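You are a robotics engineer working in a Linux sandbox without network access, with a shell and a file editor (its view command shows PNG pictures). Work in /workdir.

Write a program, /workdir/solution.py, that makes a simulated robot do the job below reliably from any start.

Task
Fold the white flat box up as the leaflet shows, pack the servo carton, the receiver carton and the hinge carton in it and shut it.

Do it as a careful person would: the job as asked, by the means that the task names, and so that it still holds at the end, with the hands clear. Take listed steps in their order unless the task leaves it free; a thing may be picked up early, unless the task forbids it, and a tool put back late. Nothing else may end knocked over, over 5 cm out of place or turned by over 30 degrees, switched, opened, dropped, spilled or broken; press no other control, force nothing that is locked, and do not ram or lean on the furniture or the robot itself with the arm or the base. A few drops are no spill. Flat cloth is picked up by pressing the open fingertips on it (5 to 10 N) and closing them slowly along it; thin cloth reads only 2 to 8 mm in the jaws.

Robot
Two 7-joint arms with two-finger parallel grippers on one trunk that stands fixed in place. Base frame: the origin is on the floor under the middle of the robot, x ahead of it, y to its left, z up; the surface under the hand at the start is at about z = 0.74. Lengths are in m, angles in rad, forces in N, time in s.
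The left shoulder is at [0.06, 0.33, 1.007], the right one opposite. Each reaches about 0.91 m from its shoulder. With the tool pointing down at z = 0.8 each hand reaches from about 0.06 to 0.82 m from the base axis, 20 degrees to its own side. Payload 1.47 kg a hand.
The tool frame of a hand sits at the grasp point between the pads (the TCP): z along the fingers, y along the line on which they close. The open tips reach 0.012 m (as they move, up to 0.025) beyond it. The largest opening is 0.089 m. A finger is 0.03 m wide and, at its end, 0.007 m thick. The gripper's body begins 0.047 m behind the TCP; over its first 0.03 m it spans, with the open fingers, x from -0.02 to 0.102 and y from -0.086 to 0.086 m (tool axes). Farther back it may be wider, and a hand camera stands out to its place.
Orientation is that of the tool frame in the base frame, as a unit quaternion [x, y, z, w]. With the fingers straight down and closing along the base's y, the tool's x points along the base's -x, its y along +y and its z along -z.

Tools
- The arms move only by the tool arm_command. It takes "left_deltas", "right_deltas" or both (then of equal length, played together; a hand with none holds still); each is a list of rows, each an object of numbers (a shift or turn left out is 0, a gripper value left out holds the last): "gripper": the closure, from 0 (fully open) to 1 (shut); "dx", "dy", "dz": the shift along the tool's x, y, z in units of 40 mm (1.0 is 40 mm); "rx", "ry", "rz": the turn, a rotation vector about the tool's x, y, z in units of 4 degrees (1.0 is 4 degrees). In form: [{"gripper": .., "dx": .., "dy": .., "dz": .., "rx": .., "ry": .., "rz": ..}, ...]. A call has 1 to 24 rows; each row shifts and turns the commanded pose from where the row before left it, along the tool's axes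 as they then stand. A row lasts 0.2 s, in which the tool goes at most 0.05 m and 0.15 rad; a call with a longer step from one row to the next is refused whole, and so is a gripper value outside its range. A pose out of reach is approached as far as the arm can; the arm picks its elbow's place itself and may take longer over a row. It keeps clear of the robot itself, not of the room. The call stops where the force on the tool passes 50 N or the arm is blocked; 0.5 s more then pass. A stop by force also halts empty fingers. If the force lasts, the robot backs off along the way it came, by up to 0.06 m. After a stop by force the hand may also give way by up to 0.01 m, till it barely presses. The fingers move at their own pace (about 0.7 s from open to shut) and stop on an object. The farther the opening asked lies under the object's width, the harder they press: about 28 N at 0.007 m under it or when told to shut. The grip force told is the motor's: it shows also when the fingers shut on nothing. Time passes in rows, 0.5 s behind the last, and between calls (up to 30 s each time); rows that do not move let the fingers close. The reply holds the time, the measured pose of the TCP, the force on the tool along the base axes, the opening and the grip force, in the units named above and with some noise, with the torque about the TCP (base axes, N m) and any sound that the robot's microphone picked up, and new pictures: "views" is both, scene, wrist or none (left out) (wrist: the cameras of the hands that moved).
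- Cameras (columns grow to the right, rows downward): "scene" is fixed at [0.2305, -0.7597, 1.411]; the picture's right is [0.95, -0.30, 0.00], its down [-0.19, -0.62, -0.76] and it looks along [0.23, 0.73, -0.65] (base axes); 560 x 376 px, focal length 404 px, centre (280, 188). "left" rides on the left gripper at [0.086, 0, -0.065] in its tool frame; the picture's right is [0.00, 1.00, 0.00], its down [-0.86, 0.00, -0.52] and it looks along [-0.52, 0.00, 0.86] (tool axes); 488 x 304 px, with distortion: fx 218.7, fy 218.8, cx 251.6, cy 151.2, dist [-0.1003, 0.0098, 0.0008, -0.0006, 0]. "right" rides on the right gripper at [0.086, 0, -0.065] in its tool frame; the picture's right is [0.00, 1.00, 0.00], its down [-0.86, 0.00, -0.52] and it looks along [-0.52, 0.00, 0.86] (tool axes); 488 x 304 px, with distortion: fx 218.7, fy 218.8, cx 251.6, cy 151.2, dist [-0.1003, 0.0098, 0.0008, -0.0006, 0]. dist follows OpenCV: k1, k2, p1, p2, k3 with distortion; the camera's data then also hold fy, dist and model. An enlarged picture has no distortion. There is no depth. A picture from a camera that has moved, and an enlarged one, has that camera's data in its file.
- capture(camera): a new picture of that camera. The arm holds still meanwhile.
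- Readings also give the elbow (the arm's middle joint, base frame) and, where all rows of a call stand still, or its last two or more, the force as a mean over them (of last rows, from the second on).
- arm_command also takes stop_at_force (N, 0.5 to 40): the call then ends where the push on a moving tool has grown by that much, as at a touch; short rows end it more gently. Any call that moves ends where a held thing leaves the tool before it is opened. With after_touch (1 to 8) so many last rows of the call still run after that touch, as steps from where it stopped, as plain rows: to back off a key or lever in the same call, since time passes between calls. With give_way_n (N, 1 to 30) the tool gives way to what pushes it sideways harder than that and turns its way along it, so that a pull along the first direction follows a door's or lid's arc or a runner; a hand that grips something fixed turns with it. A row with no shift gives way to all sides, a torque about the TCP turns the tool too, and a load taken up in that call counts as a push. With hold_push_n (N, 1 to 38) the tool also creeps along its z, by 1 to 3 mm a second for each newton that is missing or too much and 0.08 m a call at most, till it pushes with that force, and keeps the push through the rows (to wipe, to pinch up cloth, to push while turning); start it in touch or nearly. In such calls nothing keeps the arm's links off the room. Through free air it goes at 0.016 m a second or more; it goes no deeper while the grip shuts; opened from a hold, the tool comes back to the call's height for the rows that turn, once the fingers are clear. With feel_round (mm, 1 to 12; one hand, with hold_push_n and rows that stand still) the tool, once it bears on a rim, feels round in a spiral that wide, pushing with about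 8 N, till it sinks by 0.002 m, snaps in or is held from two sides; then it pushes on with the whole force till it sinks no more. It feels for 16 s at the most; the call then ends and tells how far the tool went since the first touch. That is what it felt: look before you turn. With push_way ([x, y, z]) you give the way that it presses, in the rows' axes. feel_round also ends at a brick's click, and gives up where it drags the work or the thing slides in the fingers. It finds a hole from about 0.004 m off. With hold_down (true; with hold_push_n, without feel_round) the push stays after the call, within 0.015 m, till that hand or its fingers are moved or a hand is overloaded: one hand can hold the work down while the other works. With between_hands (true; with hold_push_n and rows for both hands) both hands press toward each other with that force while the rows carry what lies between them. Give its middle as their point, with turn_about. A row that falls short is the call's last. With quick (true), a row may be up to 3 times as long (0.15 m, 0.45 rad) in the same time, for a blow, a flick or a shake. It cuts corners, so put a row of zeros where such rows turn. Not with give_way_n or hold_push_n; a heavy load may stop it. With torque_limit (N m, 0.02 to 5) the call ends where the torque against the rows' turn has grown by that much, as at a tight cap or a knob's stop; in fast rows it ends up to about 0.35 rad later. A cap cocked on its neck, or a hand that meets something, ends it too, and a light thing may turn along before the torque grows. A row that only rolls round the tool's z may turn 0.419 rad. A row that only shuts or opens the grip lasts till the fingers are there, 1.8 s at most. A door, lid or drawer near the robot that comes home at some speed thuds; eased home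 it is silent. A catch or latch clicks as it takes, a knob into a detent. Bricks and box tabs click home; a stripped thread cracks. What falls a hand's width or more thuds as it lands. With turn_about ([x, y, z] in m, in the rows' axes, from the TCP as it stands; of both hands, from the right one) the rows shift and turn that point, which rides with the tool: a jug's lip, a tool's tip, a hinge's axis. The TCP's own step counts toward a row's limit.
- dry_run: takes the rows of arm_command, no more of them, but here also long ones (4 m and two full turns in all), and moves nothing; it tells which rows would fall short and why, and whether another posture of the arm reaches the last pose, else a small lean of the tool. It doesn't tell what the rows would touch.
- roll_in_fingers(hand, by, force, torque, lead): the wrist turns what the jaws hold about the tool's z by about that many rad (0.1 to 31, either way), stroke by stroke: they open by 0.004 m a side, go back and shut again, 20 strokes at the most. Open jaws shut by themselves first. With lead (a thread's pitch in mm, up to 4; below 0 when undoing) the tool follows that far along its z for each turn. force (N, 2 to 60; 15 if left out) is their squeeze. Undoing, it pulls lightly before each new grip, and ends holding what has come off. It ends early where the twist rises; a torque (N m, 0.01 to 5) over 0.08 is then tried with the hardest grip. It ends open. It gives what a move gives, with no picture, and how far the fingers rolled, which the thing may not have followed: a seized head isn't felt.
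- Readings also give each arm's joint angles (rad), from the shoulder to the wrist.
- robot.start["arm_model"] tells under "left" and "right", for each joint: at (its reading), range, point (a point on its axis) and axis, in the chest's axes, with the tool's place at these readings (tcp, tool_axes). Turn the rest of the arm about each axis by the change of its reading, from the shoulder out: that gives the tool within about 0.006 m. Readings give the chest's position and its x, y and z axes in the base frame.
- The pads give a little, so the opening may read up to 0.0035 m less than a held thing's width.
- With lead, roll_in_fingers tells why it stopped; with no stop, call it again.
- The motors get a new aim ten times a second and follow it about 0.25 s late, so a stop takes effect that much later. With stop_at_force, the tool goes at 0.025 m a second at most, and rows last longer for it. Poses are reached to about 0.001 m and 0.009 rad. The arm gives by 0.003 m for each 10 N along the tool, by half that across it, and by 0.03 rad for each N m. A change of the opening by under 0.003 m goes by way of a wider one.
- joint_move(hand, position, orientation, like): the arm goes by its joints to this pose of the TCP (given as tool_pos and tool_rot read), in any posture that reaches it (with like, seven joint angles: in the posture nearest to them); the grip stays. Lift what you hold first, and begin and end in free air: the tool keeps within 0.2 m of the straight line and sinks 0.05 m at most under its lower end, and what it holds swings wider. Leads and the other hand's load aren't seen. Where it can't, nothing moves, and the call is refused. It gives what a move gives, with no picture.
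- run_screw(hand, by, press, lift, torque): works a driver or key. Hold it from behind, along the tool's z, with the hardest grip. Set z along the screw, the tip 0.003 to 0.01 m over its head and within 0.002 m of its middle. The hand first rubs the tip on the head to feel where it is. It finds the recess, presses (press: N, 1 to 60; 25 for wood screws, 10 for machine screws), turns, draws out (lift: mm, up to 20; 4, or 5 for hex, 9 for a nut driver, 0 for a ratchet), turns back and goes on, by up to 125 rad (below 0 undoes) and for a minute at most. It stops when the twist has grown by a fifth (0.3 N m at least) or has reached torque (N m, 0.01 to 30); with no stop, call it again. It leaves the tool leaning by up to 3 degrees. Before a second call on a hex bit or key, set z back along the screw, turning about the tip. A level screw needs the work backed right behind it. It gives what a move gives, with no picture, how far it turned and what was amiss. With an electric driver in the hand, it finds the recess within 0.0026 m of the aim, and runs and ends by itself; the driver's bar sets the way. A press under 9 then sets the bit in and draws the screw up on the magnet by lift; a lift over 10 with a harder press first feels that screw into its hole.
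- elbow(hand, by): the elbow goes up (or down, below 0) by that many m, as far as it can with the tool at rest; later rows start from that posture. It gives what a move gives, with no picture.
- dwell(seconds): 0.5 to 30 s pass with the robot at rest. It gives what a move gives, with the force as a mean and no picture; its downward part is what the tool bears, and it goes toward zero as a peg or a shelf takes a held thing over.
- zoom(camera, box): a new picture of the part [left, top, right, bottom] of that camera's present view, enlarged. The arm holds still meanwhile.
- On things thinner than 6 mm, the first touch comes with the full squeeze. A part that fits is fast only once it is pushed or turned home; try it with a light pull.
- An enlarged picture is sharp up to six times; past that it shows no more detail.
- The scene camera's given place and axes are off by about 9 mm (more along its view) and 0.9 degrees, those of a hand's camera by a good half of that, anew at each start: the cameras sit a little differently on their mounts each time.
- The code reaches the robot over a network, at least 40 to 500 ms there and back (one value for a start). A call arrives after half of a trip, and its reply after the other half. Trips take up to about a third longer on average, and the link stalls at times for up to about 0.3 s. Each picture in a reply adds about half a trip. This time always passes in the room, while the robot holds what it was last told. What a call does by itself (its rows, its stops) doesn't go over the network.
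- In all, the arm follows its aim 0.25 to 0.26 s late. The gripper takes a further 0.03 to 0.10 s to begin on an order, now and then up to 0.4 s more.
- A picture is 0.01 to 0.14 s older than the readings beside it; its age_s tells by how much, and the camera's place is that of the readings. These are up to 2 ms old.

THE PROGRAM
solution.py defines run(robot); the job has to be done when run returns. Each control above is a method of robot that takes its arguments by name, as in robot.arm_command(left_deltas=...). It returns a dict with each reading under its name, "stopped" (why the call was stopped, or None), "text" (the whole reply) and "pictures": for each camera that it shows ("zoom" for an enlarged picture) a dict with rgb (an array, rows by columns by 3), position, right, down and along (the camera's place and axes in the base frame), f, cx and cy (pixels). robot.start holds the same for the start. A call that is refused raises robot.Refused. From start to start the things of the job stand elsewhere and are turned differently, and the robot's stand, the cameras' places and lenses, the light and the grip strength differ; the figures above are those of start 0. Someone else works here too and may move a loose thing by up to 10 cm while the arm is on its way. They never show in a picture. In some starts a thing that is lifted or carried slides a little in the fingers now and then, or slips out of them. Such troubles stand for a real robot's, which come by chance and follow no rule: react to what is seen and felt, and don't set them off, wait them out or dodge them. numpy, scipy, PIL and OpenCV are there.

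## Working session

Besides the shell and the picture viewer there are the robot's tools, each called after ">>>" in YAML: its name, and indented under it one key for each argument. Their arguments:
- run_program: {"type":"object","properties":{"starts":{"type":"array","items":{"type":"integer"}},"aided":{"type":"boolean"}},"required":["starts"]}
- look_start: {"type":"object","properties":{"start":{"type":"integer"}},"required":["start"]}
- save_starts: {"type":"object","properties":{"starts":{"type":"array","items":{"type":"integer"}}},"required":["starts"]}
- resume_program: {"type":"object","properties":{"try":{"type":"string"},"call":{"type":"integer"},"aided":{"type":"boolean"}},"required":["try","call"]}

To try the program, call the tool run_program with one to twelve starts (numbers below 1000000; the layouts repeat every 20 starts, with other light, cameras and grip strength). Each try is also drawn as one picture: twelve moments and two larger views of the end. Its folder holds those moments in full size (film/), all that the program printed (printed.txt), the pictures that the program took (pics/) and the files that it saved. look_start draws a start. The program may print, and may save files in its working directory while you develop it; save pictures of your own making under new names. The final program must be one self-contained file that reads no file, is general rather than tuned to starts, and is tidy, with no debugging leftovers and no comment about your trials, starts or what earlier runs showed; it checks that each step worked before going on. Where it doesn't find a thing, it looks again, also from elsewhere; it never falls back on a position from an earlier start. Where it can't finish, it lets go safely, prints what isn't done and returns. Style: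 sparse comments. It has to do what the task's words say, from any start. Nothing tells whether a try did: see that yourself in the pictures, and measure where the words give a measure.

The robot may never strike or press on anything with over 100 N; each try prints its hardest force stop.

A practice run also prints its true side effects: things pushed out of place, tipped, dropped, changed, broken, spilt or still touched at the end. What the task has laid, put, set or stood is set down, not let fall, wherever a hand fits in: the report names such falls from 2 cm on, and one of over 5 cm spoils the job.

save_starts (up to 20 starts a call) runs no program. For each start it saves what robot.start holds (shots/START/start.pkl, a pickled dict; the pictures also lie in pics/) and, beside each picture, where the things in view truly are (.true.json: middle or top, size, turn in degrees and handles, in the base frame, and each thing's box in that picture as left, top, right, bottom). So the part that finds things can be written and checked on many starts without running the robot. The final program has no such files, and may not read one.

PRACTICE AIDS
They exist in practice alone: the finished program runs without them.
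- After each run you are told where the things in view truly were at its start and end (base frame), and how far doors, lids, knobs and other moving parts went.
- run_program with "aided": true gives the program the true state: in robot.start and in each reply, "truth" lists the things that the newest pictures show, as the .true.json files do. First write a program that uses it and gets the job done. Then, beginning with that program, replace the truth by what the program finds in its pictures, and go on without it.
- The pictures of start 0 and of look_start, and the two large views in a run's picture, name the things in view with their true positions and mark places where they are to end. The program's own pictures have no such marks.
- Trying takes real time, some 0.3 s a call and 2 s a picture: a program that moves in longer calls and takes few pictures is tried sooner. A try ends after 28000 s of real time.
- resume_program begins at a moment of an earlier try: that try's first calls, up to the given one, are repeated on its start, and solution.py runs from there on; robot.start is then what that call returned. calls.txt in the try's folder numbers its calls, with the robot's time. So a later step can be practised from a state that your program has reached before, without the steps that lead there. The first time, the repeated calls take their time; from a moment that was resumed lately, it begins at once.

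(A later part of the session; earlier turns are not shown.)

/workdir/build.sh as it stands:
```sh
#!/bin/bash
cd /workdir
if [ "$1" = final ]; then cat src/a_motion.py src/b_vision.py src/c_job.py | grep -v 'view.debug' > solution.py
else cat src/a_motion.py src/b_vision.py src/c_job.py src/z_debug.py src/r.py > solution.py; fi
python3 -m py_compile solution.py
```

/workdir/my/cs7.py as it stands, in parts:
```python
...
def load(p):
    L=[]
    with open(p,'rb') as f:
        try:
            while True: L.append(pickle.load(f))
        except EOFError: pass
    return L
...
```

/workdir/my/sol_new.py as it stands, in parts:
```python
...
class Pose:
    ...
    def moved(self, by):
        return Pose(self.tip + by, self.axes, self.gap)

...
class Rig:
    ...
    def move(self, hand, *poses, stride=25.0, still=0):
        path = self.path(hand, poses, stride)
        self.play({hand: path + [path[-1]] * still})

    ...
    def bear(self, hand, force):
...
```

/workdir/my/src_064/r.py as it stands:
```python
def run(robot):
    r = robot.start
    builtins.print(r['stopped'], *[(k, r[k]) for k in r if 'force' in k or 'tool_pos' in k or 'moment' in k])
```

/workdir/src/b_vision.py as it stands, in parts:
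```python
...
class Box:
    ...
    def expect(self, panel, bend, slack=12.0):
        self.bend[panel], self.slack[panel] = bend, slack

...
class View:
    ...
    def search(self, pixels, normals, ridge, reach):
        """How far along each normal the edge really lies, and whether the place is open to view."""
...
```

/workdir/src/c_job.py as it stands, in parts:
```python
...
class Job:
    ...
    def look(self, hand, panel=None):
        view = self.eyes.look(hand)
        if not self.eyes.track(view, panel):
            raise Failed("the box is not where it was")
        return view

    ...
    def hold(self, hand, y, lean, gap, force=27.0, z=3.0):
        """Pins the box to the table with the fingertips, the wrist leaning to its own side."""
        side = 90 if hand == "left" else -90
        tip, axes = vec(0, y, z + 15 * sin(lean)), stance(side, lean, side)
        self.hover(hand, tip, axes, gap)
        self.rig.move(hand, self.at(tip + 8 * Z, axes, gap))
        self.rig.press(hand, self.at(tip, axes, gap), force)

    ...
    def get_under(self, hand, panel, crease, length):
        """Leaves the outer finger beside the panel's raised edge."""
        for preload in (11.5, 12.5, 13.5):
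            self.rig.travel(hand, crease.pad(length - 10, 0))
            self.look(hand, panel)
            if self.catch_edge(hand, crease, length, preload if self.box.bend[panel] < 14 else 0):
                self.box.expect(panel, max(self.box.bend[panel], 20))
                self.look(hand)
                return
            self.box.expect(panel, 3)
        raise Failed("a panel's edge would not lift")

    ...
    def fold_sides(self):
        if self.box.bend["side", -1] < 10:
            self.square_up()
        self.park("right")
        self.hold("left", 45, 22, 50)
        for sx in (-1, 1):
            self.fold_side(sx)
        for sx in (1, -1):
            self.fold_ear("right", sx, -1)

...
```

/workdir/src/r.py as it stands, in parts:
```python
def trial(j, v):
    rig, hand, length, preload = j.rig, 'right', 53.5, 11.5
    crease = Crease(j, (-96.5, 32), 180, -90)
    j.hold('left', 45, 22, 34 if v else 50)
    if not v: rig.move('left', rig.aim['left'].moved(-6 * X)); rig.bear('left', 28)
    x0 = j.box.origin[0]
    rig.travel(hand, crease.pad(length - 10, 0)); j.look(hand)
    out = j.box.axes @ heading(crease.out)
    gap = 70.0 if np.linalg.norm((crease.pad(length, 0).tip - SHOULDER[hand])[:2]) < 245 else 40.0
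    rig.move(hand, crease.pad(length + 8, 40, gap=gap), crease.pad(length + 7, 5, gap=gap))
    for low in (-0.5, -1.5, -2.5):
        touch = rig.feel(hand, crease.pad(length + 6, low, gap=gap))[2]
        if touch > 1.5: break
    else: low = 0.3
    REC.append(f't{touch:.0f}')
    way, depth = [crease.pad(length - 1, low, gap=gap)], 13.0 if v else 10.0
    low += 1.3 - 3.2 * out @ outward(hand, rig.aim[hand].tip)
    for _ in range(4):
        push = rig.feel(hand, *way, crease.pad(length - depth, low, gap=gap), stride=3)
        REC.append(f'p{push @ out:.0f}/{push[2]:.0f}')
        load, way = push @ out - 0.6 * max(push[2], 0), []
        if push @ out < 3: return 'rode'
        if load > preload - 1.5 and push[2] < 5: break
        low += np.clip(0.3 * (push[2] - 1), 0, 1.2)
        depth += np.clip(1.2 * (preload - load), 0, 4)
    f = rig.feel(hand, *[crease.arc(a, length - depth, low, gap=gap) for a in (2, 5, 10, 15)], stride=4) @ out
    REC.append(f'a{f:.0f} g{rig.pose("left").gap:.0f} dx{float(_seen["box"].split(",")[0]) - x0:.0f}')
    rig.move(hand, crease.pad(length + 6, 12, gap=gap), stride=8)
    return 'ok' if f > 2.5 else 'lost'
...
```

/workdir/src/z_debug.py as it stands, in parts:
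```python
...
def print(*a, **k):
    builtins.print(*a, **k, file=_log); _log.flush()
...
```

>>> run_program:
  starts: [1603,2108,1418,16]
  aided: true

```text
start 1603: the program ran to its end; ended at 1428 s after 753 calls; force stops 0; side effects: none; picture: runs/073_start1603/film.png
truly, at the start (base frame, m): white flat box middle [0.496, -0.049, 0.741], turned 178.0 degrees; servo carton middle [0.454, 0.197, 0.75], turned -156.0 degrees; white flat box inside top [0.496, -0.051, 0.743], turned 178.0 degrees; receiver carton middle [0.362, 0.263, 0.749], turned -24.0 degrees; hinge carton middle [0.672, 0.241, 0.749], turned -6.0 degrees; white flat box right side middle [0.373, -0.045, 0.741], turned to 0.0 degrees (shut 90.0, open 0.0); white flat box back wall middle [0.493, -0.158, 0.741], turned to -0.0 degrees (shut 90.0, open 0.0); white flat box right back ear middle [0.37, -0.153, 0.741], turned to 0.0 degrees (shut 90.0, open 0.0); white flat box front wall middle [0.5, 0.059, 0.741], turned to -0.0 degrees (shut 90.0, open 0.0); aileron servo middle [0.427, 0.355, 0.756], turned -82.0 degrees; white flat box right front ear middle [0.377, 0.062, 0.741], turned to -0.0 degrees (shut 90.0, open 0.0); white flat box left side middle [0.619, -0.054, 0.741], turned to 0.0 degrees (shut 90.0, open 0.0); white flat box wall top middle [0.501, 0.089, 0.741], turned to -0.0 degrees (shut 90.0, open 0.0); white flat box left back ear middle [0.616, -0.161, 0.741], turned to 0.0 degrees (shut 90.0, open 0.0); white flat box inner wall middle [0.502, 0.118, 0.741], turned to -0.0 degrees (shut 90.0, open 0.0); white flat box lid middle [0.489, -0.261, 0.741], turned to 0.0 degrees (shut 90.0, open 0.0)
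truly, at the end (base frame, m): white flat box middle [0.506, -0.058, 0.741], turned -178.0 degrees; servo carton middle [0.454, 0.197, 0.75], turned -156.0 degrees; white flat box inside top [0.506, -0.059, 0.743], turned -178.0 degrees; receiver carton middle [0.362, 0.263, 0.749], turned -24.0 degrees; hinge carton middle [0.672, 0.241, 0.749], turned -6.0 degrees; white flat box front wall middle [0.502, 0.05, 0.742], turned to 0.1 degrees (shut 90.0, open 0.0); white flat box right back ear middle [0.388, -0.17, 0.742], turned to 0.0 degrees (shut 90.0, open 0.0); white flat box right side middle [0.383, -0.063, 0.742], turned to 0.0 degrees (shut 90.0, open 0.0); white flat box wall top middle [0.501, 0.08, 0.742], turned to -0.0 degrees (shut 90.0, open 0.0); white flat box inner wall middle [0.499, 0.11, 0.742], turned to 0.0 degrees (shut 90.0, open 0.0); white flat box right front ear middle [0.379, 0.045, 0.742], turned to 0.1 degrees (shut 90.0, open 0.0); white flat box left side middle [0.629, -0.053, 0.742], turned to 0.2 degrees (shut 90.0, open 0.0); white flat box left front ear middle [0.625, 0.055, 0.742], turned to 0.2 degrees (shut 90.0, open 0.0); white flat box back wall middle [0.511, -0.166, 0.741], turned to -0.0 degrees (shut 90.0, open 0.0); white flat box right lid wing middle [0.403, -0.277, 0.742], turned to 0.0 degrees (shut 90.0, open 0.0); white flat box left back ear middle [0.634, -0.16, 0.742], turned to 0.2 degrees (shut 90.0, open 0.0)
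truly, parts that move: white flat box right side turns from 90 (shut) to 0 (open) degrees: 0 at the start, 0 to 12.5 on the way, 0 at the end; white flat box back wall turns from 90 (shut) to 0 (open) degrees: -0 at the start, -0 to -0 on the way, -0 at the end; white flat box right back ear turns from 90 (shut) to 0 (open) degrees: 0 at the start, 0 to 0 on the way, 0 at the end; white flat box front wall turns from 90 (shut) to 0 (open) degrees: -0 at the start, -0 to 0.2 on the way, 0.1 at the end; white flat box right front ear turns from 90 (shut) to 0 (open) degrees: -0 at the start, -0 to 0.1 on the way, 0.1 at the end; white flat box left side turns from 90 (shut) to 0 (open) degrees: 0 at the start, 0 to 0.2 on the way, 0.2 at the end; white flat box wall top turns from 90 (shut) to 0 (open) degrees: -0 at the start, -0 to -0 on the way, -0 at the end; white flat box left back ear turns from 90 (shut) to 0 (open) degrees: 0 at the start, 0 to 0.5 on the way, 0.2 at the end
[((0, 'ok'), 18), ((1, 'ok'), 18)]

start 2108: the program ran to its end; ended at 1345 s after 837 calls; force stops 6, the hardest at 50 N; side effects: none; picture: runs/073_start2108/film.png
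truly, at the start (base frame, m): white flat box middle [0.4, -0.097, 0.741], turned 169.0 degrees; servo carton middle [0.497, 0.142, 0.75], turned 27.0 degrees; white flat box inside top [0.4, -0.099, 0.743], turned 169.0 degrees; receiver carton middle [0.613, 0.105, 0.749], turned 91.0 degrees; hinge carton middle [0.256, 0.183, 0.749], turned -137.0 degrees; white flat box left side middle [0.521, -0.121, 0.741], turned to 0.0 degrees (shut 90.0, open 0.0); white flat box front wall middle [0.421, 0.009, 0.741], turned to -0.0 degrees (shut 90.0, open 0.0); wing rib middle [0.483, 0.232, 0.761], turned -90.0 degrees; aileron servo middle [0.327, 0.255, 0.756], turned -82.0 degrees; wing rib middle [0.491, 0.26, 0.761], turned -90.0 degrees; wing rib middle [0.488, 0.204, 0.761], turned -90.0 degrees; white flat box left front ear middle [0.542, -0.016, 0.741], turned to -0.0 degrees (shut 90.0, open 0.0); wing rib middle [0.485, 0.288, 0.761], turned -90.0 degrees; white flat box back wall middle [0.379, -0.204, 0.741], turned to -0.0 degrees (shut 90.0, open 0.0); white flat box wall top middle [0.427, 0.038, 0.741], turned to -0.0 degrees (shut 90.0, open 0.0); wing rib middle [0.49, 0.316, 0.761], turned -90.0 degrees
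truly, at the end (base frame, m): white flat box middle [0.431, -0.112, 0.742], turned -175.0 degrees; servo carton middle [0.497, 0.142, 0.75], turned 27.0 degrees; white flat box inside top [0.431, -0.114, 0.743], turned -175.0 degrees; receiver carton middle [0.613, 0.105, 0.749], turned 91.0 degrees; hinge carton middle [0.256, 0.183, 0.749], turned -137.0 degrees; white flat box front wall middle [0.422, -0.004, 0.742], turned to 0.1 degrees (shut 90.0, open 0.0); white flat box right back ear middle [0.317, -0.229, 0.742], turned to 0.3 degrees (shut 90.0, open 0.0); white flat box right side middle [0.308, -0.122, 0.742], turned to 0.0 degrees (shut 90.0, open 0.0); white flat box wall top middle [0.42, 0.026, 0.742], turned to -0.0 degrees (shut 90.0, open 0.0); white flat box inner wall middle [0.417, 0.055, 0.742], turned to -0.0 degrees (shut 90.0, open 0.0); white flat box right front ear middle [0.3, -0.015, 0.742], turned to 0.1 degrees (shut 90.0, open 0.0); white flat box left side middle [0.554, -0.102, 0.742], turned to 0.2 degrees (shut 90.0, open 0.0); white flat box left front ear middle [0.545, 0.005, 0.742], turned to 0.1 degrees (shut 90.0, open 0.0); white flat box back wall middle [0.44, -0.22, 0.742], turned to -0.0 degrees (shut 90.0, open 0.0); white flat box right lid wing middle [0.336, -0.335, 0.742], turned to 0.1 degrees (shut 90.0, open 0.0); white flat box left back ear middle [0.562, -0.209, 0.742], turned to 0.3 degrees (shut 90.0, open 0.0)
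truly, parts that move: white flat box left side turns from 90 (shut) to 0 (open) degrees: 0 at the start, 0 to 0.3 on the way, 0.2 at the end; white flat box front wall turns from 90 (shut) to 0 (open) degrees: -0 at the start, -0 to 0.2 on the way, 0.1 at the end; white flat box left front ear turns from 90 (shut) to 0 (open) degrees: -0 at the start, -0 to 0.2 on the way, 0.1 at the end; white flat box back wall turns from 90 (shut) to 0 (open) degrees: -0 at the start, -0.1 to -0 on the way, -0 at the end; white flat box wall top turns from 90 (shut) to 0 (open) degrees: -0 at the start, -0 to -0 on the way, -0 at the end; white flat box left back ear turns from 90 (shut) to 0 (open) degrees: 0 at the start, 0 to 0.9 on the way, 0.3 at the end; white flat box inner wall turns from 90 (shut) to 0 (open) degrees: -0 at the start, -0 to -0 on the way, -0 at the end; white flat box right front ear turns from 90 (shut) to 0 (open) degrees: -0 at the start, -0 to 0.1 on the way, 0.1 at the end
[((0, 'STOP'), 3), ((0, 'ok'), 12), ((0, 'rode'), 3), ((1, 'STOP'), 3), ((1, 'ok'), 15)]

start 1418: the program ran to its end; ended at 1275 s after 819 calls; force stops 3, the hardest at 50 N; side effects: none; picture: runs/073_start1418/film.png
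truly, at the start (base frame, m): white flat box middle [0.412, -0.152, 0.741], turned 159.0 degrees; servo carton middle [0.433, 0.131, 0.75], turned -162.0 degrees; white flat box inside top [0.411, -0.154, 0.743], turned 159.0 degrees; receiver carton middle [0.523, 0.142, 0.749], turned 95.0 degrees; hinge carton middle [0.608, 0.035, 0.749], turned -119.0 degrees; aileron servo middle [0.377, 0.255, 0.756], turned -82.0 degrees; wing rib middle [0.538, 0.204, 0.761], turned -90.0 degrees; wing rib middle [0.533, 0.232, 0.761], turned -90.0 degrees; wing rib middle [0.541, 0.26, 0.761], turned -90.0 degrees; wing rib middle [0.535, 0.288, 0.761], turned -90.0 degrees; white flat box back wall middle [0.373, -0.253, 0.741], turned to -0.0 degrees (shut 90.0, open 0.0); white flat box left side middle [0.527, -0.197, 0.741], turned to 0.0 degrees (shut 90.0, open 0.0); wing rib middle [0.54, 0.316, 0.761], turned -90.0 degrees; white flat box front wall middle [0.451, -0.051, 0.741], turned to -0.0 degrees (shut 90.0, open 0.0); white flat box left back ear middle [0.488, -0.297, 0.741], turned to 0.0 degrees (shut 90.0, open 0.0); root brace middle [0.397, 0.365, 0.752], turned -90.0 degrees
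truly, at the end (base frame, m): white flat box middle [0.458, -0.148, 0.741], turned -177.0 degrees; servo carton middle [0.433, 0.131, 0.75], turned -162.0 degrees; white flat box inside top [0.458, -0.15, 0.743], turned -177.0 degrees; receiver carton middle [0.523, 0.142, 0.749], turned 95.0 degrees; hinge carton middle [0.608, 0.035, 0.749], turned -119.0 degrees; white flat box front wall middle [0.452, -0.04, 0.742], turned to 0.2 degrees (shut 90.0, open 0.0); white flat box right back ear middle [0.341, -0.263, 0.742], turned to 0.3 degrees (shut 90.0, open 0.0); white flat box right side middle [0.335, -0.155, 0.742], turned to 0.0 degrees (shut 90.0, open 0.0); white flat box wall top middle [0.45, -0.011, 0.742], turned to -0.0 degrees (shut 90.0, open 0.0); white flat box inner wall middle [0.448, 0.019, 0.742], turned to 0.0 degrees (shut 90.0, open 0.0); white flat box right front ear middle [0.329, -0.048, 0.742], turned to 0.1 degrees (shut 90.0, open 0.0); white flat box left side middle [0.581, -0.142, 0.742], turned to 0.2 degrees (shut 90.0, open 0.0); white flat box left front ear middle [0.575, -0.034, 0.742], turned to 0.2 degrees (shut 90.0, open 0.0); white flat box back wall middle [0.464, -0.257, 0.742], turned to 0.0 degrees (shut 90.0, open 0.0); white flat box right lid wing middle [0.357, -0.369, 0.742], turned to 0.1 degrees (shut 90.0, open 0.0); white flat box left back ear middle [0.586, -0.249, 0.742], turned to 0.2 degrees (shut 90.0, open 0.0)
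truly, parts that move: white flat box back wall turns from 90 (shut) to 0 (open) degrees: -0 at the start, -0 to 0.1 on the way, 0 at the end; white flat box left side turns from 90 (shut) to 0 (open) degrees: 0 at the start, 0 to 0.3 on the way, 0.2 at the end; white flat box front wall turns from 90 (shut) to 0 (open) degrees: -0 at the start, -0 to 0.2 on the way, 0.2 at the end; white flat box left back ear turns from 90 (shut) to 0 (open) degrees: 0 at the start, 0 to 1.6 on the way, 0.2 at the end; white flat box right side turns from 90 (shut) to 0 (open) degrees: 0 at the start, 0 to 13.6 on the way, 0 at the end; white flat box wall top turns from 90 (shut) to 0 (open) degrees: -0 at the start, -0 to -0 on the way, -0 at the end; white flat box left front ear turns from 90 (shut) to 0 (open) degrees: -0 at the start, -0 to 0.2 on the way, 0.2 at the end; white flat box right back ear turns from 90 (shut) to 0 (open) degrees: 0 at the start, 0 to 0.4 on the way, 0.3 at the end
[((0, 'STOP'), 3), ((0, 'ok'), 14), ((0, 'rode'), 1), ((1, 'ok'), 18)]

start 16: the program ran to its end; ended at 1491 s after 814 calls; force stops 3, the hardest at 50 N; side effects: none; picture: runs/073_start16/film.png
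truly, at the start (base frame, m): white flat box middle [0.477, -0.026, 0.741], turned 175.0 degrees; servo carton middle [0.322, 0.179, 0.75], turned 142.0 degrees; white flat box inside top [0.477, -0.028, 0.743], turned 175.0 degrees; receiver carton middle [0.459, 0.244, 0.749], turned 15.0 degrees; hinge carton middle [0.577, 0.226, 0.749], turned 74.0 degrees; white flat box right back ear middle [0.345, -0.122, 0.741], turned to 0.0 degrees (shut 90.0, open 0.0); white flat box right side middle [0.354, -0.015, 0.741], turned to 0.0 degrees (shut 90.0, open 0.0); white flat box back wall middle [0.467, -0.134, 0.741], turned to -0.0 degrees (shut 90.0, open 0.0); aileron servo middle [0.377, 0.355, 0.756], turned -82.0 degrees; white flat box right lid wing middle [0.345, -0.229, 0.741], turned to 0.0 degrees (shut 90.0, open 0.0); white flat box lid middle [0.458, -0.236, 0.741], turned to 0.0 degrees (shut 90.0, open 0.0); wing rib middle [0.538, 0.304, 0.761], turned -90.0 degrees; wing rib middle [0.533, 0.332, 0.761], turned -90.0 degrees; wing rib middle [0.541, 0.36, 0.761], turned -90.0 degrees; white flat box right front ear middle [0.364, 0.092, 0.741], turned to -0.0 degrees (shut 90.0, open 0.0); servo mount middle [0.341, 0.465, 0.755], turned -90.0 degrees
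truly, at the end (base frame, m): white flat box middle [0.465, -0.073, 0.741], turned -177.0 degrees; servo carton middle [0.322, 0.179, 0.75], turned 142.0 degrees; white flat box inside top [0.465, -0.074, 0.743], turned -177.0 degrees; receiver carton middle [0.459, 0.244, 0.749], turned 15.0 degrees; hinge carton middle [0.577, 0.226, 0.749], turned 74.0 degrees; white flat box front wall middle [0.46, 0.035, 0.742], turned to 0.1 degrees (shut 90.0, open 0.0); white flat box right back ear middle [0.347, -0.186, 0.742], turned to 0.2 degrees (shut 90.0, open 0.0); white flat box right side middle [0.342, -0.078, 0.742], turned to 0.0 degrees (shut 90.0, open 0.0); white flat box wall top middle [0.459, 0.065, 0.742], turned to -0.0 degrees (shut 90.0, open 0.0); white flat box inner wall middle [0.458, 0.095, 0.742], turned to 0.0 degrees (shut 90.0, open 0.0); white flat box right front ear middle [0.337, 0.029, 0.742], turned to 0.1 degrees (shut 90.0, open 0.0); white flat box left side middle [0.588, -0.067, 0.742], turned to 0.2 degrees (shut 90.0, open 0.0); white flat box left front ear middle [0.583, 0.04, 0.742], turned to 0.1 degrees (shut 90.0, open 0.0); white flat box back wall middle [0.47, -0.181, 0.742], turned to 0.0 degrees (shut 90.0, open 0.0); white flat box right lid wing middle [0.363, -0.292, 0.742], turned to 0.0 degrees (shut 90.0, open 0.0); white flat box left back ear middle [0.593, -0.174, 0.742], turned to 0.3 degrees (shut 90.0, open 0.0)
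truly, parts that move: white flat box right back ear turns from 90 (shut) to 0 (open) degrees: 0 at the start, 0 to 0.3 on the way, 0.2 at the end; white flat box right side turns from 90 (shut) to 0 (open) degrees: 0 at the start, 0 to 13 on the way, 0 at the end; white flat box back wall turns from 90 (shut) to 0 (open) degrees: -0 at the start, -0 to -0 on the way, 0 at the end; white flat box right lid wing turns from 90 (shut) to 0 (open) degrees: 0 at the start, 0 to 0 on the way, 0 at the end; white flat box lid turns from 90 (shut) to 0 (open) degrees: 0 at the start, 0 to 0.1 on the way, -0 at the end; white flat box right front ear turns from 90 (shut) to 0 (open) degrees: -0 at the start, -0 to 0.4 on the way, 0.1 at the end; white flat box inner wall turns from 90 (shut) to 0 (open) degrees: -0 at the start, -0 to -0 on the way, 0 at the end; white flat box wall top turns from 90 (shut) to 0 (open) degrees: -0 at the start, -0 to -0 on the way, -0 at the end
[((0, 'STOP'), 1), ((0, 'ok'), 17), ((1, 'STOP'), 2), ((1, 'ok'), 16)]
```

```bash
cd /workdir && python3 - <<'EOF'
import re,glob
for d in sorted(glob.glob('runs/07[23]_*')):
    box=None; out=[]; pend=False; L=open(d+'/log.txt').read().splitlines(); st=None
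    for i,l in enumerate(L):
        b=re.search(r'box=(-?\d+,-?\d+,-?\d+)',l)
        if b: box=b[1]
        if 'FIT trial q' in l: st=box
        if 'NOTE' in l and 'passed its limit' in l: pend=True
        if l.startswith('TRIAL') and pend: out.append(f'{st}->{box} [{l[6:]}]'); pend=False
    print(d[5:],*out,sep='\n   ')
EOF
```

```text
072_start1418
   452,-150,2->459,-149,3 [0 STOP t19 p16/11]
072_start16
   472,-71,3->474,-71,4 [0 STOP t7]
   436,-75,0->438,-76,1 [1 STOP t10]
072_start1603
   494,-59,1->500,-59,1 [0 STOP t2 p10/0]
   516,-57,2->521,-57,3 [1 STOP t2 p10/1]
072_start2108
   401,-115,0->404,-115,1 [0 STOP t19]
   401,-115,0->409,-115,1 [1 STOP t11 p11/2 p13/5]
   403,-115,0->407,-115,0 [0 STOP t8]
   430,-114,3->433,-115,4 [1 STOP t2]
073_start1418
   454,-150,3->457,-150,4 [0 STOP t3 p14/6]
   457,-149,4->457,-150,5 [0 STOP t11 p13/3]
   453,-150,2->454,-150,3 [0 STOP t12 p13/5]
073_start16
   442,-75,2->450,-75,2 [1 STOP t5 p11/4]
   443,-74,1->444,-74,2 [0 STOP t3 p9/-0]
   451,-72,1->453,-72,2 [1 STOP t5]
073_start1603
073_start2108
   421,-114,3->425,-114,4 [1 STOP t7]
   413,-114,1->420,-114,3 [1 STOP t5 p16/11]
   402,-116,0->404,-117,1 [0 STOP t5 p12/3]
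   427,-113,4->430,-113,4 [0 STOP t8]
   404,-115,0->406,-117,1 [0 STOP t11 p12/4]
   404,-115,0->408,-114,1 [1 STOP t14]
```

```bash
cd /workdir && python3 - <<'EOF'
def sub(p, old, new):
    s=open(p).read(); assert s.count(old)==1, old
    open(p,'w').write(s.replace(old,new))
p='src/r.py'
sub(p,"    j.hold('left', 45, 22, 34 if v else 50)\n    if not v: rig.move('left', rig.aim['left'].moved(-6 * X)); rig.bear('left', 28)\n","    j.hold('left', 45, 22, 50, 18 if v else 22)\n")
sub(p,"13.0 if v else 10.0","13.0")
EOF
./build.sh
```

```text
(no output)
```

>>> run_program:
  starts: [2108,16]
  aided: true

```text
start 2108: the program ran to its end; ended at 1271 s after 808 calls; force stops 0; side effects: none; picture: runs/074_start2108/film.png
truly, at the start (base frame, m): white flat box middle [0.4, -0.097, 0.741], turned 169.0 degrees; servo carton middle [0.497, 0.142, 0.75], turned 27.0 degrees; white flat box inside top [0.4, -0.099, 0.743], turned 169.0 degrees; receiver carton middle [0.613, 0.105, 0.749], turned 91.0 degrees; hinge carton middle [0.256, 0.183, 0.749], turned -137.0 degrees; white flat box left side middle [0.521, -0.121, 0.741], turned to 0.0 degrees (shut 90.0, open 0.0); white flat box front wall middle [0.421, 0.009, 0.741], turned to -0.0 degrees (shut 90.0, open 0.0); wing rib middle [0.483, 0.232, 0.761], turned -90.0 degrees; aileron servo middle [0.327, 0.255, 0.756], turned -82.0 degrees; wing rib middle [0.491, 0.26, 0.761], turned -90.0 degrees; wing rib middle [0.488, 0.204, 0.761], turned -90.0 degrees; white flat box left front ear middle [0.542, -0.016, 0.741], turned to -0.0 degrees (shut 90.0, open 0.0); wing rib middle [0.485, 0.288, 0.761], turned -90.0 degrees; white flat box back wall middle [0.379,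 -0.204, 0.741], turned to -0.0 degrees (shut 90.0, open 0.0); white flat box wall top middle [0.427, 0.038, 0.741], turned to -0.0 degrees (shut 90.0, open 0.0); wing rib middle [0.49, 0.316, 0.761], turned -90.0 degrees
truly, at the end (base frame, m): white flat box middle [0.486, -0.106, 0.741], turned -173.0 degrees; servo carton middle [0.497, 0.142, 0.75], turned 27.0 degrees; white flat box inside top [0.486, -0.108, 0.743], turned -173.0 degrees; receiver carton middle [0.613, 0.105, 0.749], turned 91.0 degrees; hinge carton middle [0.256, 0.183, 0.749], turned -137.0 degrees; white flat box front wall middle [0.473, 0.002, 0.742], turned to 0.2 degrees (shut 90.0, open 0.0); white flat box right back ear middle [0.376, -0.227, 0.742], turned to 0.1 degrees (shut 90.0, open 0.0); white flat box right side middle [0.363, -0.121, 0.742], turned to 0.0 degrees (shut 90.0, open 0.0); white flat box wall top middle [0.469, 0.031, 0.742], turned to -0.0 degrees (shut 90.0, open 0.0); white flat box inner wall middle [0.466, 0.06, 0.742], turned to 0.0 degrees (shut 90.0, open 0.0); white flat box right front ear middle [0.351, -0.014, 0.742], turned to 0.1 degrees (shut 90.0, open 0.0); white flat box left side middle [0.608, -0.091, 0.742], turned to 0.2 degrees (shut 90.0, open 0.0); white flat box left front ear middle [0.595, 0.015, 0.742], turned to 0.2 degrees (shut 90.0, open 0.0); white flat box back wall middle [0.499, -0.214, 0.741], turned to 0.0 degrees (shut 90.0, open 0.0); white flat box right lid wing middle [0.4, -0.333, 0.742], turned to 0.0 degrees (shut 90.0, open 0.0); white flat box left back ear middle [0.621, -0.198, 0.742], turned to 0.3 degrees (shut 90.0, open 0.0)
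truly, parts that move: white flat box left side turns from 90 (shut) to 0 (open) degrees: 0 at the start, 0 to 0.2 on the way, 0.2 at the end; white flat box front wall turns from 90 (shut) to 0 (open) degrees: -0 at the start, -0 to 0.2 on the way, 0.2 at the end; white flat box left front ear turns from 90 (shut) to 0 (open) degrees: -0 at the start, -0 to 0.3 on the way, 0.2 at the end; white flat box back wall turns from 90 (shut) to 0 (open) degrees: -0 at the start, -0.1 to -0 on the way, 0 at the end; white flat box wall top turns from 90 (shut) to 0 (open) degrees: -0 at the start, -0 to -0 on the way, -0 at the end; white flat box left back ear turns from 90 (shut) to 0 (open) degrees: 0 at the start, 0 to 1.1 on the way, 0.3 at the end; white flat box inner wall turns from 90 (shut) to 0 (open) degrees: -0 at the start, -0 to -0 on the way, 0 at the end; white flat box right front ear turns from 90 (shut) to 0 (open) degrees: -0 at the start, -0 to 0.1 on the way, 0.1 at the end
[((0, 'ok'), 18), ((1, 'ok'), 18)]

start 16: the program ran to its end; ended at 1554 s after 853 calls; force stops 0; side effects: none; picture: runs/074_start16/film.png
truly, at the start (base frame, m): white flat box middle [0.477, -0.026, 0.741], turned 175.0 degrees; servo carton middle [0.322, 0.179, 0.75], turned 142.0 degrees; white flat box inside top [0.477, -0.028, 0.743], turned 175.0 degrees; receiver carton middle [0.459, 0.244, 0.749], turned 15.0 degrees; hinge carton middle [0.577, 0.226, 0.749], turned 74.0 degrees; white flat box right back ear middle [0.345, -0.122, 0.741], turned to 0.0 degrees (shut 90.0, open 0.0); white flat box right side middle [0.354, -0.015, 0.741], turned to 0.0 degrees (shut 90.0, open 0.0); white flat box back wall middle [0.467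, -0.134, 0.741], turned to -0.0 degrees (shut 90.0, open 0.0); aileron servo middle [0.377, 0.355, 0.756], turned -82.0 degrees; white flat box right lid wing middle [0.345, -0.229, 0.741], turned to 0.0 degrees (shut 90.0, open 0.0); white flat box lid middle [0.458, -0.236, 0.741], turned to 0.0 degrees (shut 90.0, open 0.0); wing rib middle [0.538, 0.304, 0.761], turned -90.0 degrees; wing rib middle [0.533, 0.332, 0.761], turned -90.0 degrees; wing rib middle [0.541, 0.36, 0.761], turned -90.0 degrees; white flat box right front ear middle [0.364, 0.092, 0.741], turned to -0.0 degrees (shut 90.0, open 0.0); servo mount middle [0.341, 0.465, 0.755], turned -90.0 degrees
truly, at the end (base frame, m): white flat box middle [0.524, -0.062, 0.742], turned -173.0 degrees; servo carton middle [0.322, 0.179, 0.75], turned 142.0 degrees; white flat box inside top [0.524, -0.064, 0.743], turned -173.0 degrees; receiver carton middle [0.459, 0.244, 0.749], turned 15.0 degrees; white flat box front wall middle [0.511, 0.045, 0.742], turned to 0.1 degrees (shut 90.0, open 0.0); white flat box right back ear middle [0.415, -0.184, 0.742], turned to 0.2 degrees (shut 90.0, open 0.0); white flat box right side middle [0.402, -0.077, 0.742], turned to 0.0 degrees (shut 90.0, open 0.0); white flat box wall top middle [0.507, 0.075, 0.742], turned to -0.1 degrees (shut 90.0, open 0.0); white flat box inner wall middle [0.503, 0.104, 0.742], turned to 0.1 degrees (shut 90.0, open 0.0); white flat box right front ear middle [0.389, 0.029, 0.742], turned to 0.1 degrees (shut 90.0, open 0.0); white flat box left front ear middle [0.633, 0.059, 0.742], turned to 0.2 degrees (shut 90.0, open 0.0); white flat box left side middle [0.646, -0.048, 0.742], turned to 0.2 degrees (shut 90.0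, open 0.0); white flat box back wall middle [0.537, -0.17, 0.742], turned to -0.0 degrees (shut 90.0, open 0.0); white flat box right lid wing middle [0.438, -0.289, 0.742], turned to 0.0 degrees (shut 90.0, open 0.0); white flat box left back ear middle [0.659, -0.154, 0.742], turned to 0.4 degrees (shut 90.0, open 0.0); white flat box lid middle [0.55, -0.272, 0.741], turned to 0.0 degrees (shut 90.0, open 0.0)
truly, parts that move: white flat box right back ear turns from 90 (shut) to 0 (open) degrees: 0 at the start, 0 to 0.3 on the way, 0.2 at the end; white flat box right side turns from 90 (shut) to 0 (open) degrees: 0 at the start, 0 to 10 on the way, 0 at the end; white flat box back wall turns from 90 (shut) to 0 (open) degrees: -0 at the start, -0.1 to -0 on the way, -0 at the end; white flat box right lid wing turns from 90 (shut) to 0 (open) degrees: 0 at the start, 0 to 0.1 on the way, 0 at the end; white flat box lid turns from 90 (shut) to 0 (open) degrees: 0 at the start, 0 to 0.1 on the way, 0 at the end; white flat box right front ear turns from 90 (shut) to 0 (open) degrees: -0 at the start, -0 to 0.2 on the way, 0.1 at the end; white flat box inner wall turns from 90 (shut) to 0 (open) degrees: -0 at the start, -0 to 0.2 on the way, 0.1 at the end; white flat box wall top turns from 90 (shut) to 0 (open) degrees: -0 at the start, -0.1 to -0 on the way, -0.1 at the end
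[((0, 'ok'), 18), ((1, 'lost'), 1), ((1, 'ok'), 17)]
```

```bash
cd /workdir && for v in 0 1; do grep -h "^TRIAL $v" runs/074_*/log.txt | sed 's/.* dx//' | tr '\n' ' '; echo; done; grep -h "^TRIAL 0" runs/074_start2108/log.txt | head -5; grep -h "^TRIAL 1" runs/073_start2108/log.txt | grep dx | sed 's/.* dx//' | tr '\n' ' '
```

```text
17 11 14 10 10 14 8 20 11 11 18 10 6 15 9 10 13 14 8 10 11 15 7 11 8 11 12 9 12 10 11 14 9 10 12 9 
20 20 19 19 10 19 20 18 18 13 17 15 19 13 11 14 20 17 11 12 21 19 19 13 13 14 10 10 20 20 20 16 13 13 19 15 
TRIAL 0 ok t14 p11/2 p14/5 p11/-0 a9 g51 dx8
TRIAL 0 ok t8 p9/0 p11/1 p13/4 a11 g52 dx10
TRIAL 0 ok t4 p9/0 p10/2 p10/1 p11/1 a10 g51 dx11
TRIAL 0 ok t12 p11/5 p10/0 p10/-0 p10/-0 a10 g52 dx15
TRIAL 0 ok t5 p10/2 p11/1 a11 g52 dx7
7 8 9 8 7 6 6 5 9 7 6 7 9 10 5 
```

```bash
cd /workdir && python3 - <<'EOF'
def sub(p, old, new):
    s=open(p).read(); assert s.count(old)==1, old
    open(p,'w').write(s.replace(old,new))
p='src/c_job.py'
sub(p,'self.hold("left", 45, 22, 50)','self.hold("left", 45, 22, 50, 23 if self.box.bend["side", -1] < 14 else 27)')
sub(p,'''                self.box.expect(panel, max(self.box.bend[panel], 20))
                self.look(hand)
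''','''                self.box.expect(panel, max(self.box.bend[panel], 20))
                # The push slides the box a little, which also eases the other hand's hold.
                self.rig.bear("left" if hand == "right" else "right", 27)
                self.look(hand)
''')
import json,glob
for k in range(20):
    T={}
    for f in glob.glob(f'shots/{k}/**/*.true.json',recursive=True):
        d=json.load(open(f)); d=d if isinstance(d,list) else next(v for v in d.values() if isinstance(v,list))
        for t in d: T.setdefault(t['name'],[]).append(t)
    c=lambda t:t.get('centre') or t.get('middle')
    if 'leaflet' in T and 'aileron servo' in T:
        e=c(T['aileron servo'][0])[0]-0.127
        print(k,round(min(c(t)[0] for t in T['leaflet'])-e,3),end='; ')
EOF
: > src/r.py; ./build.sh
```

```text
12 0.493; 
```

```bash
cd /workdir && sed -i 's/50, 23 if self.box.bend/50, 22 if self.box.bend/' src/c_job.py && ./build.sh && diff my/src_064/c_job.py src/c_job.py
```

```text
111c111
<             if min(carton.distance(rim + vec(x, y + 5, 0)) for carton in cartons) < room:
---
>             if min(carton.distances(rim + vec(x, y + 5, 0)).min() for carton in cartons) < room:
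221a222,223
>                 # The push slides the box a little, which also eases the other hand's hold.
>                 self.rig.bear("left" if hand == "right" else "right", 27)
290c292
<         self.hold("left", 45, 22, 50)
---
>         self.hold("left", 45, 22, 50, 22 if self.box.bend["side", -1] < 14 else 27)
542,543c544,545
<         def clearance(spot):
<             return min([1.0, *[carton.distance(self.box.place(needed + spot)) for carton in self.packed]])
---
>         def overlap(spot):
>             return sum(np.sum(carton.distances(self.box.place(needed + spot)) < 1) for carton in self.packed)
548,549c550,551
<             return max(lattice((-53, 53, 0), (-2,)), key=clearance)
<         return max((vec(0, 23, 0), *lattice((-48, 48), (-25, 23)), vec(0, -25, 0)), key=clearance)
---
>             return min(lattice((-53, 53, 0), (-2,)), key=overlap)
>         return min((vec(0, 23, 0), *lattice((-48, 48), (-25, 23)), vec(0, -25, 0)), key=overlap)
```

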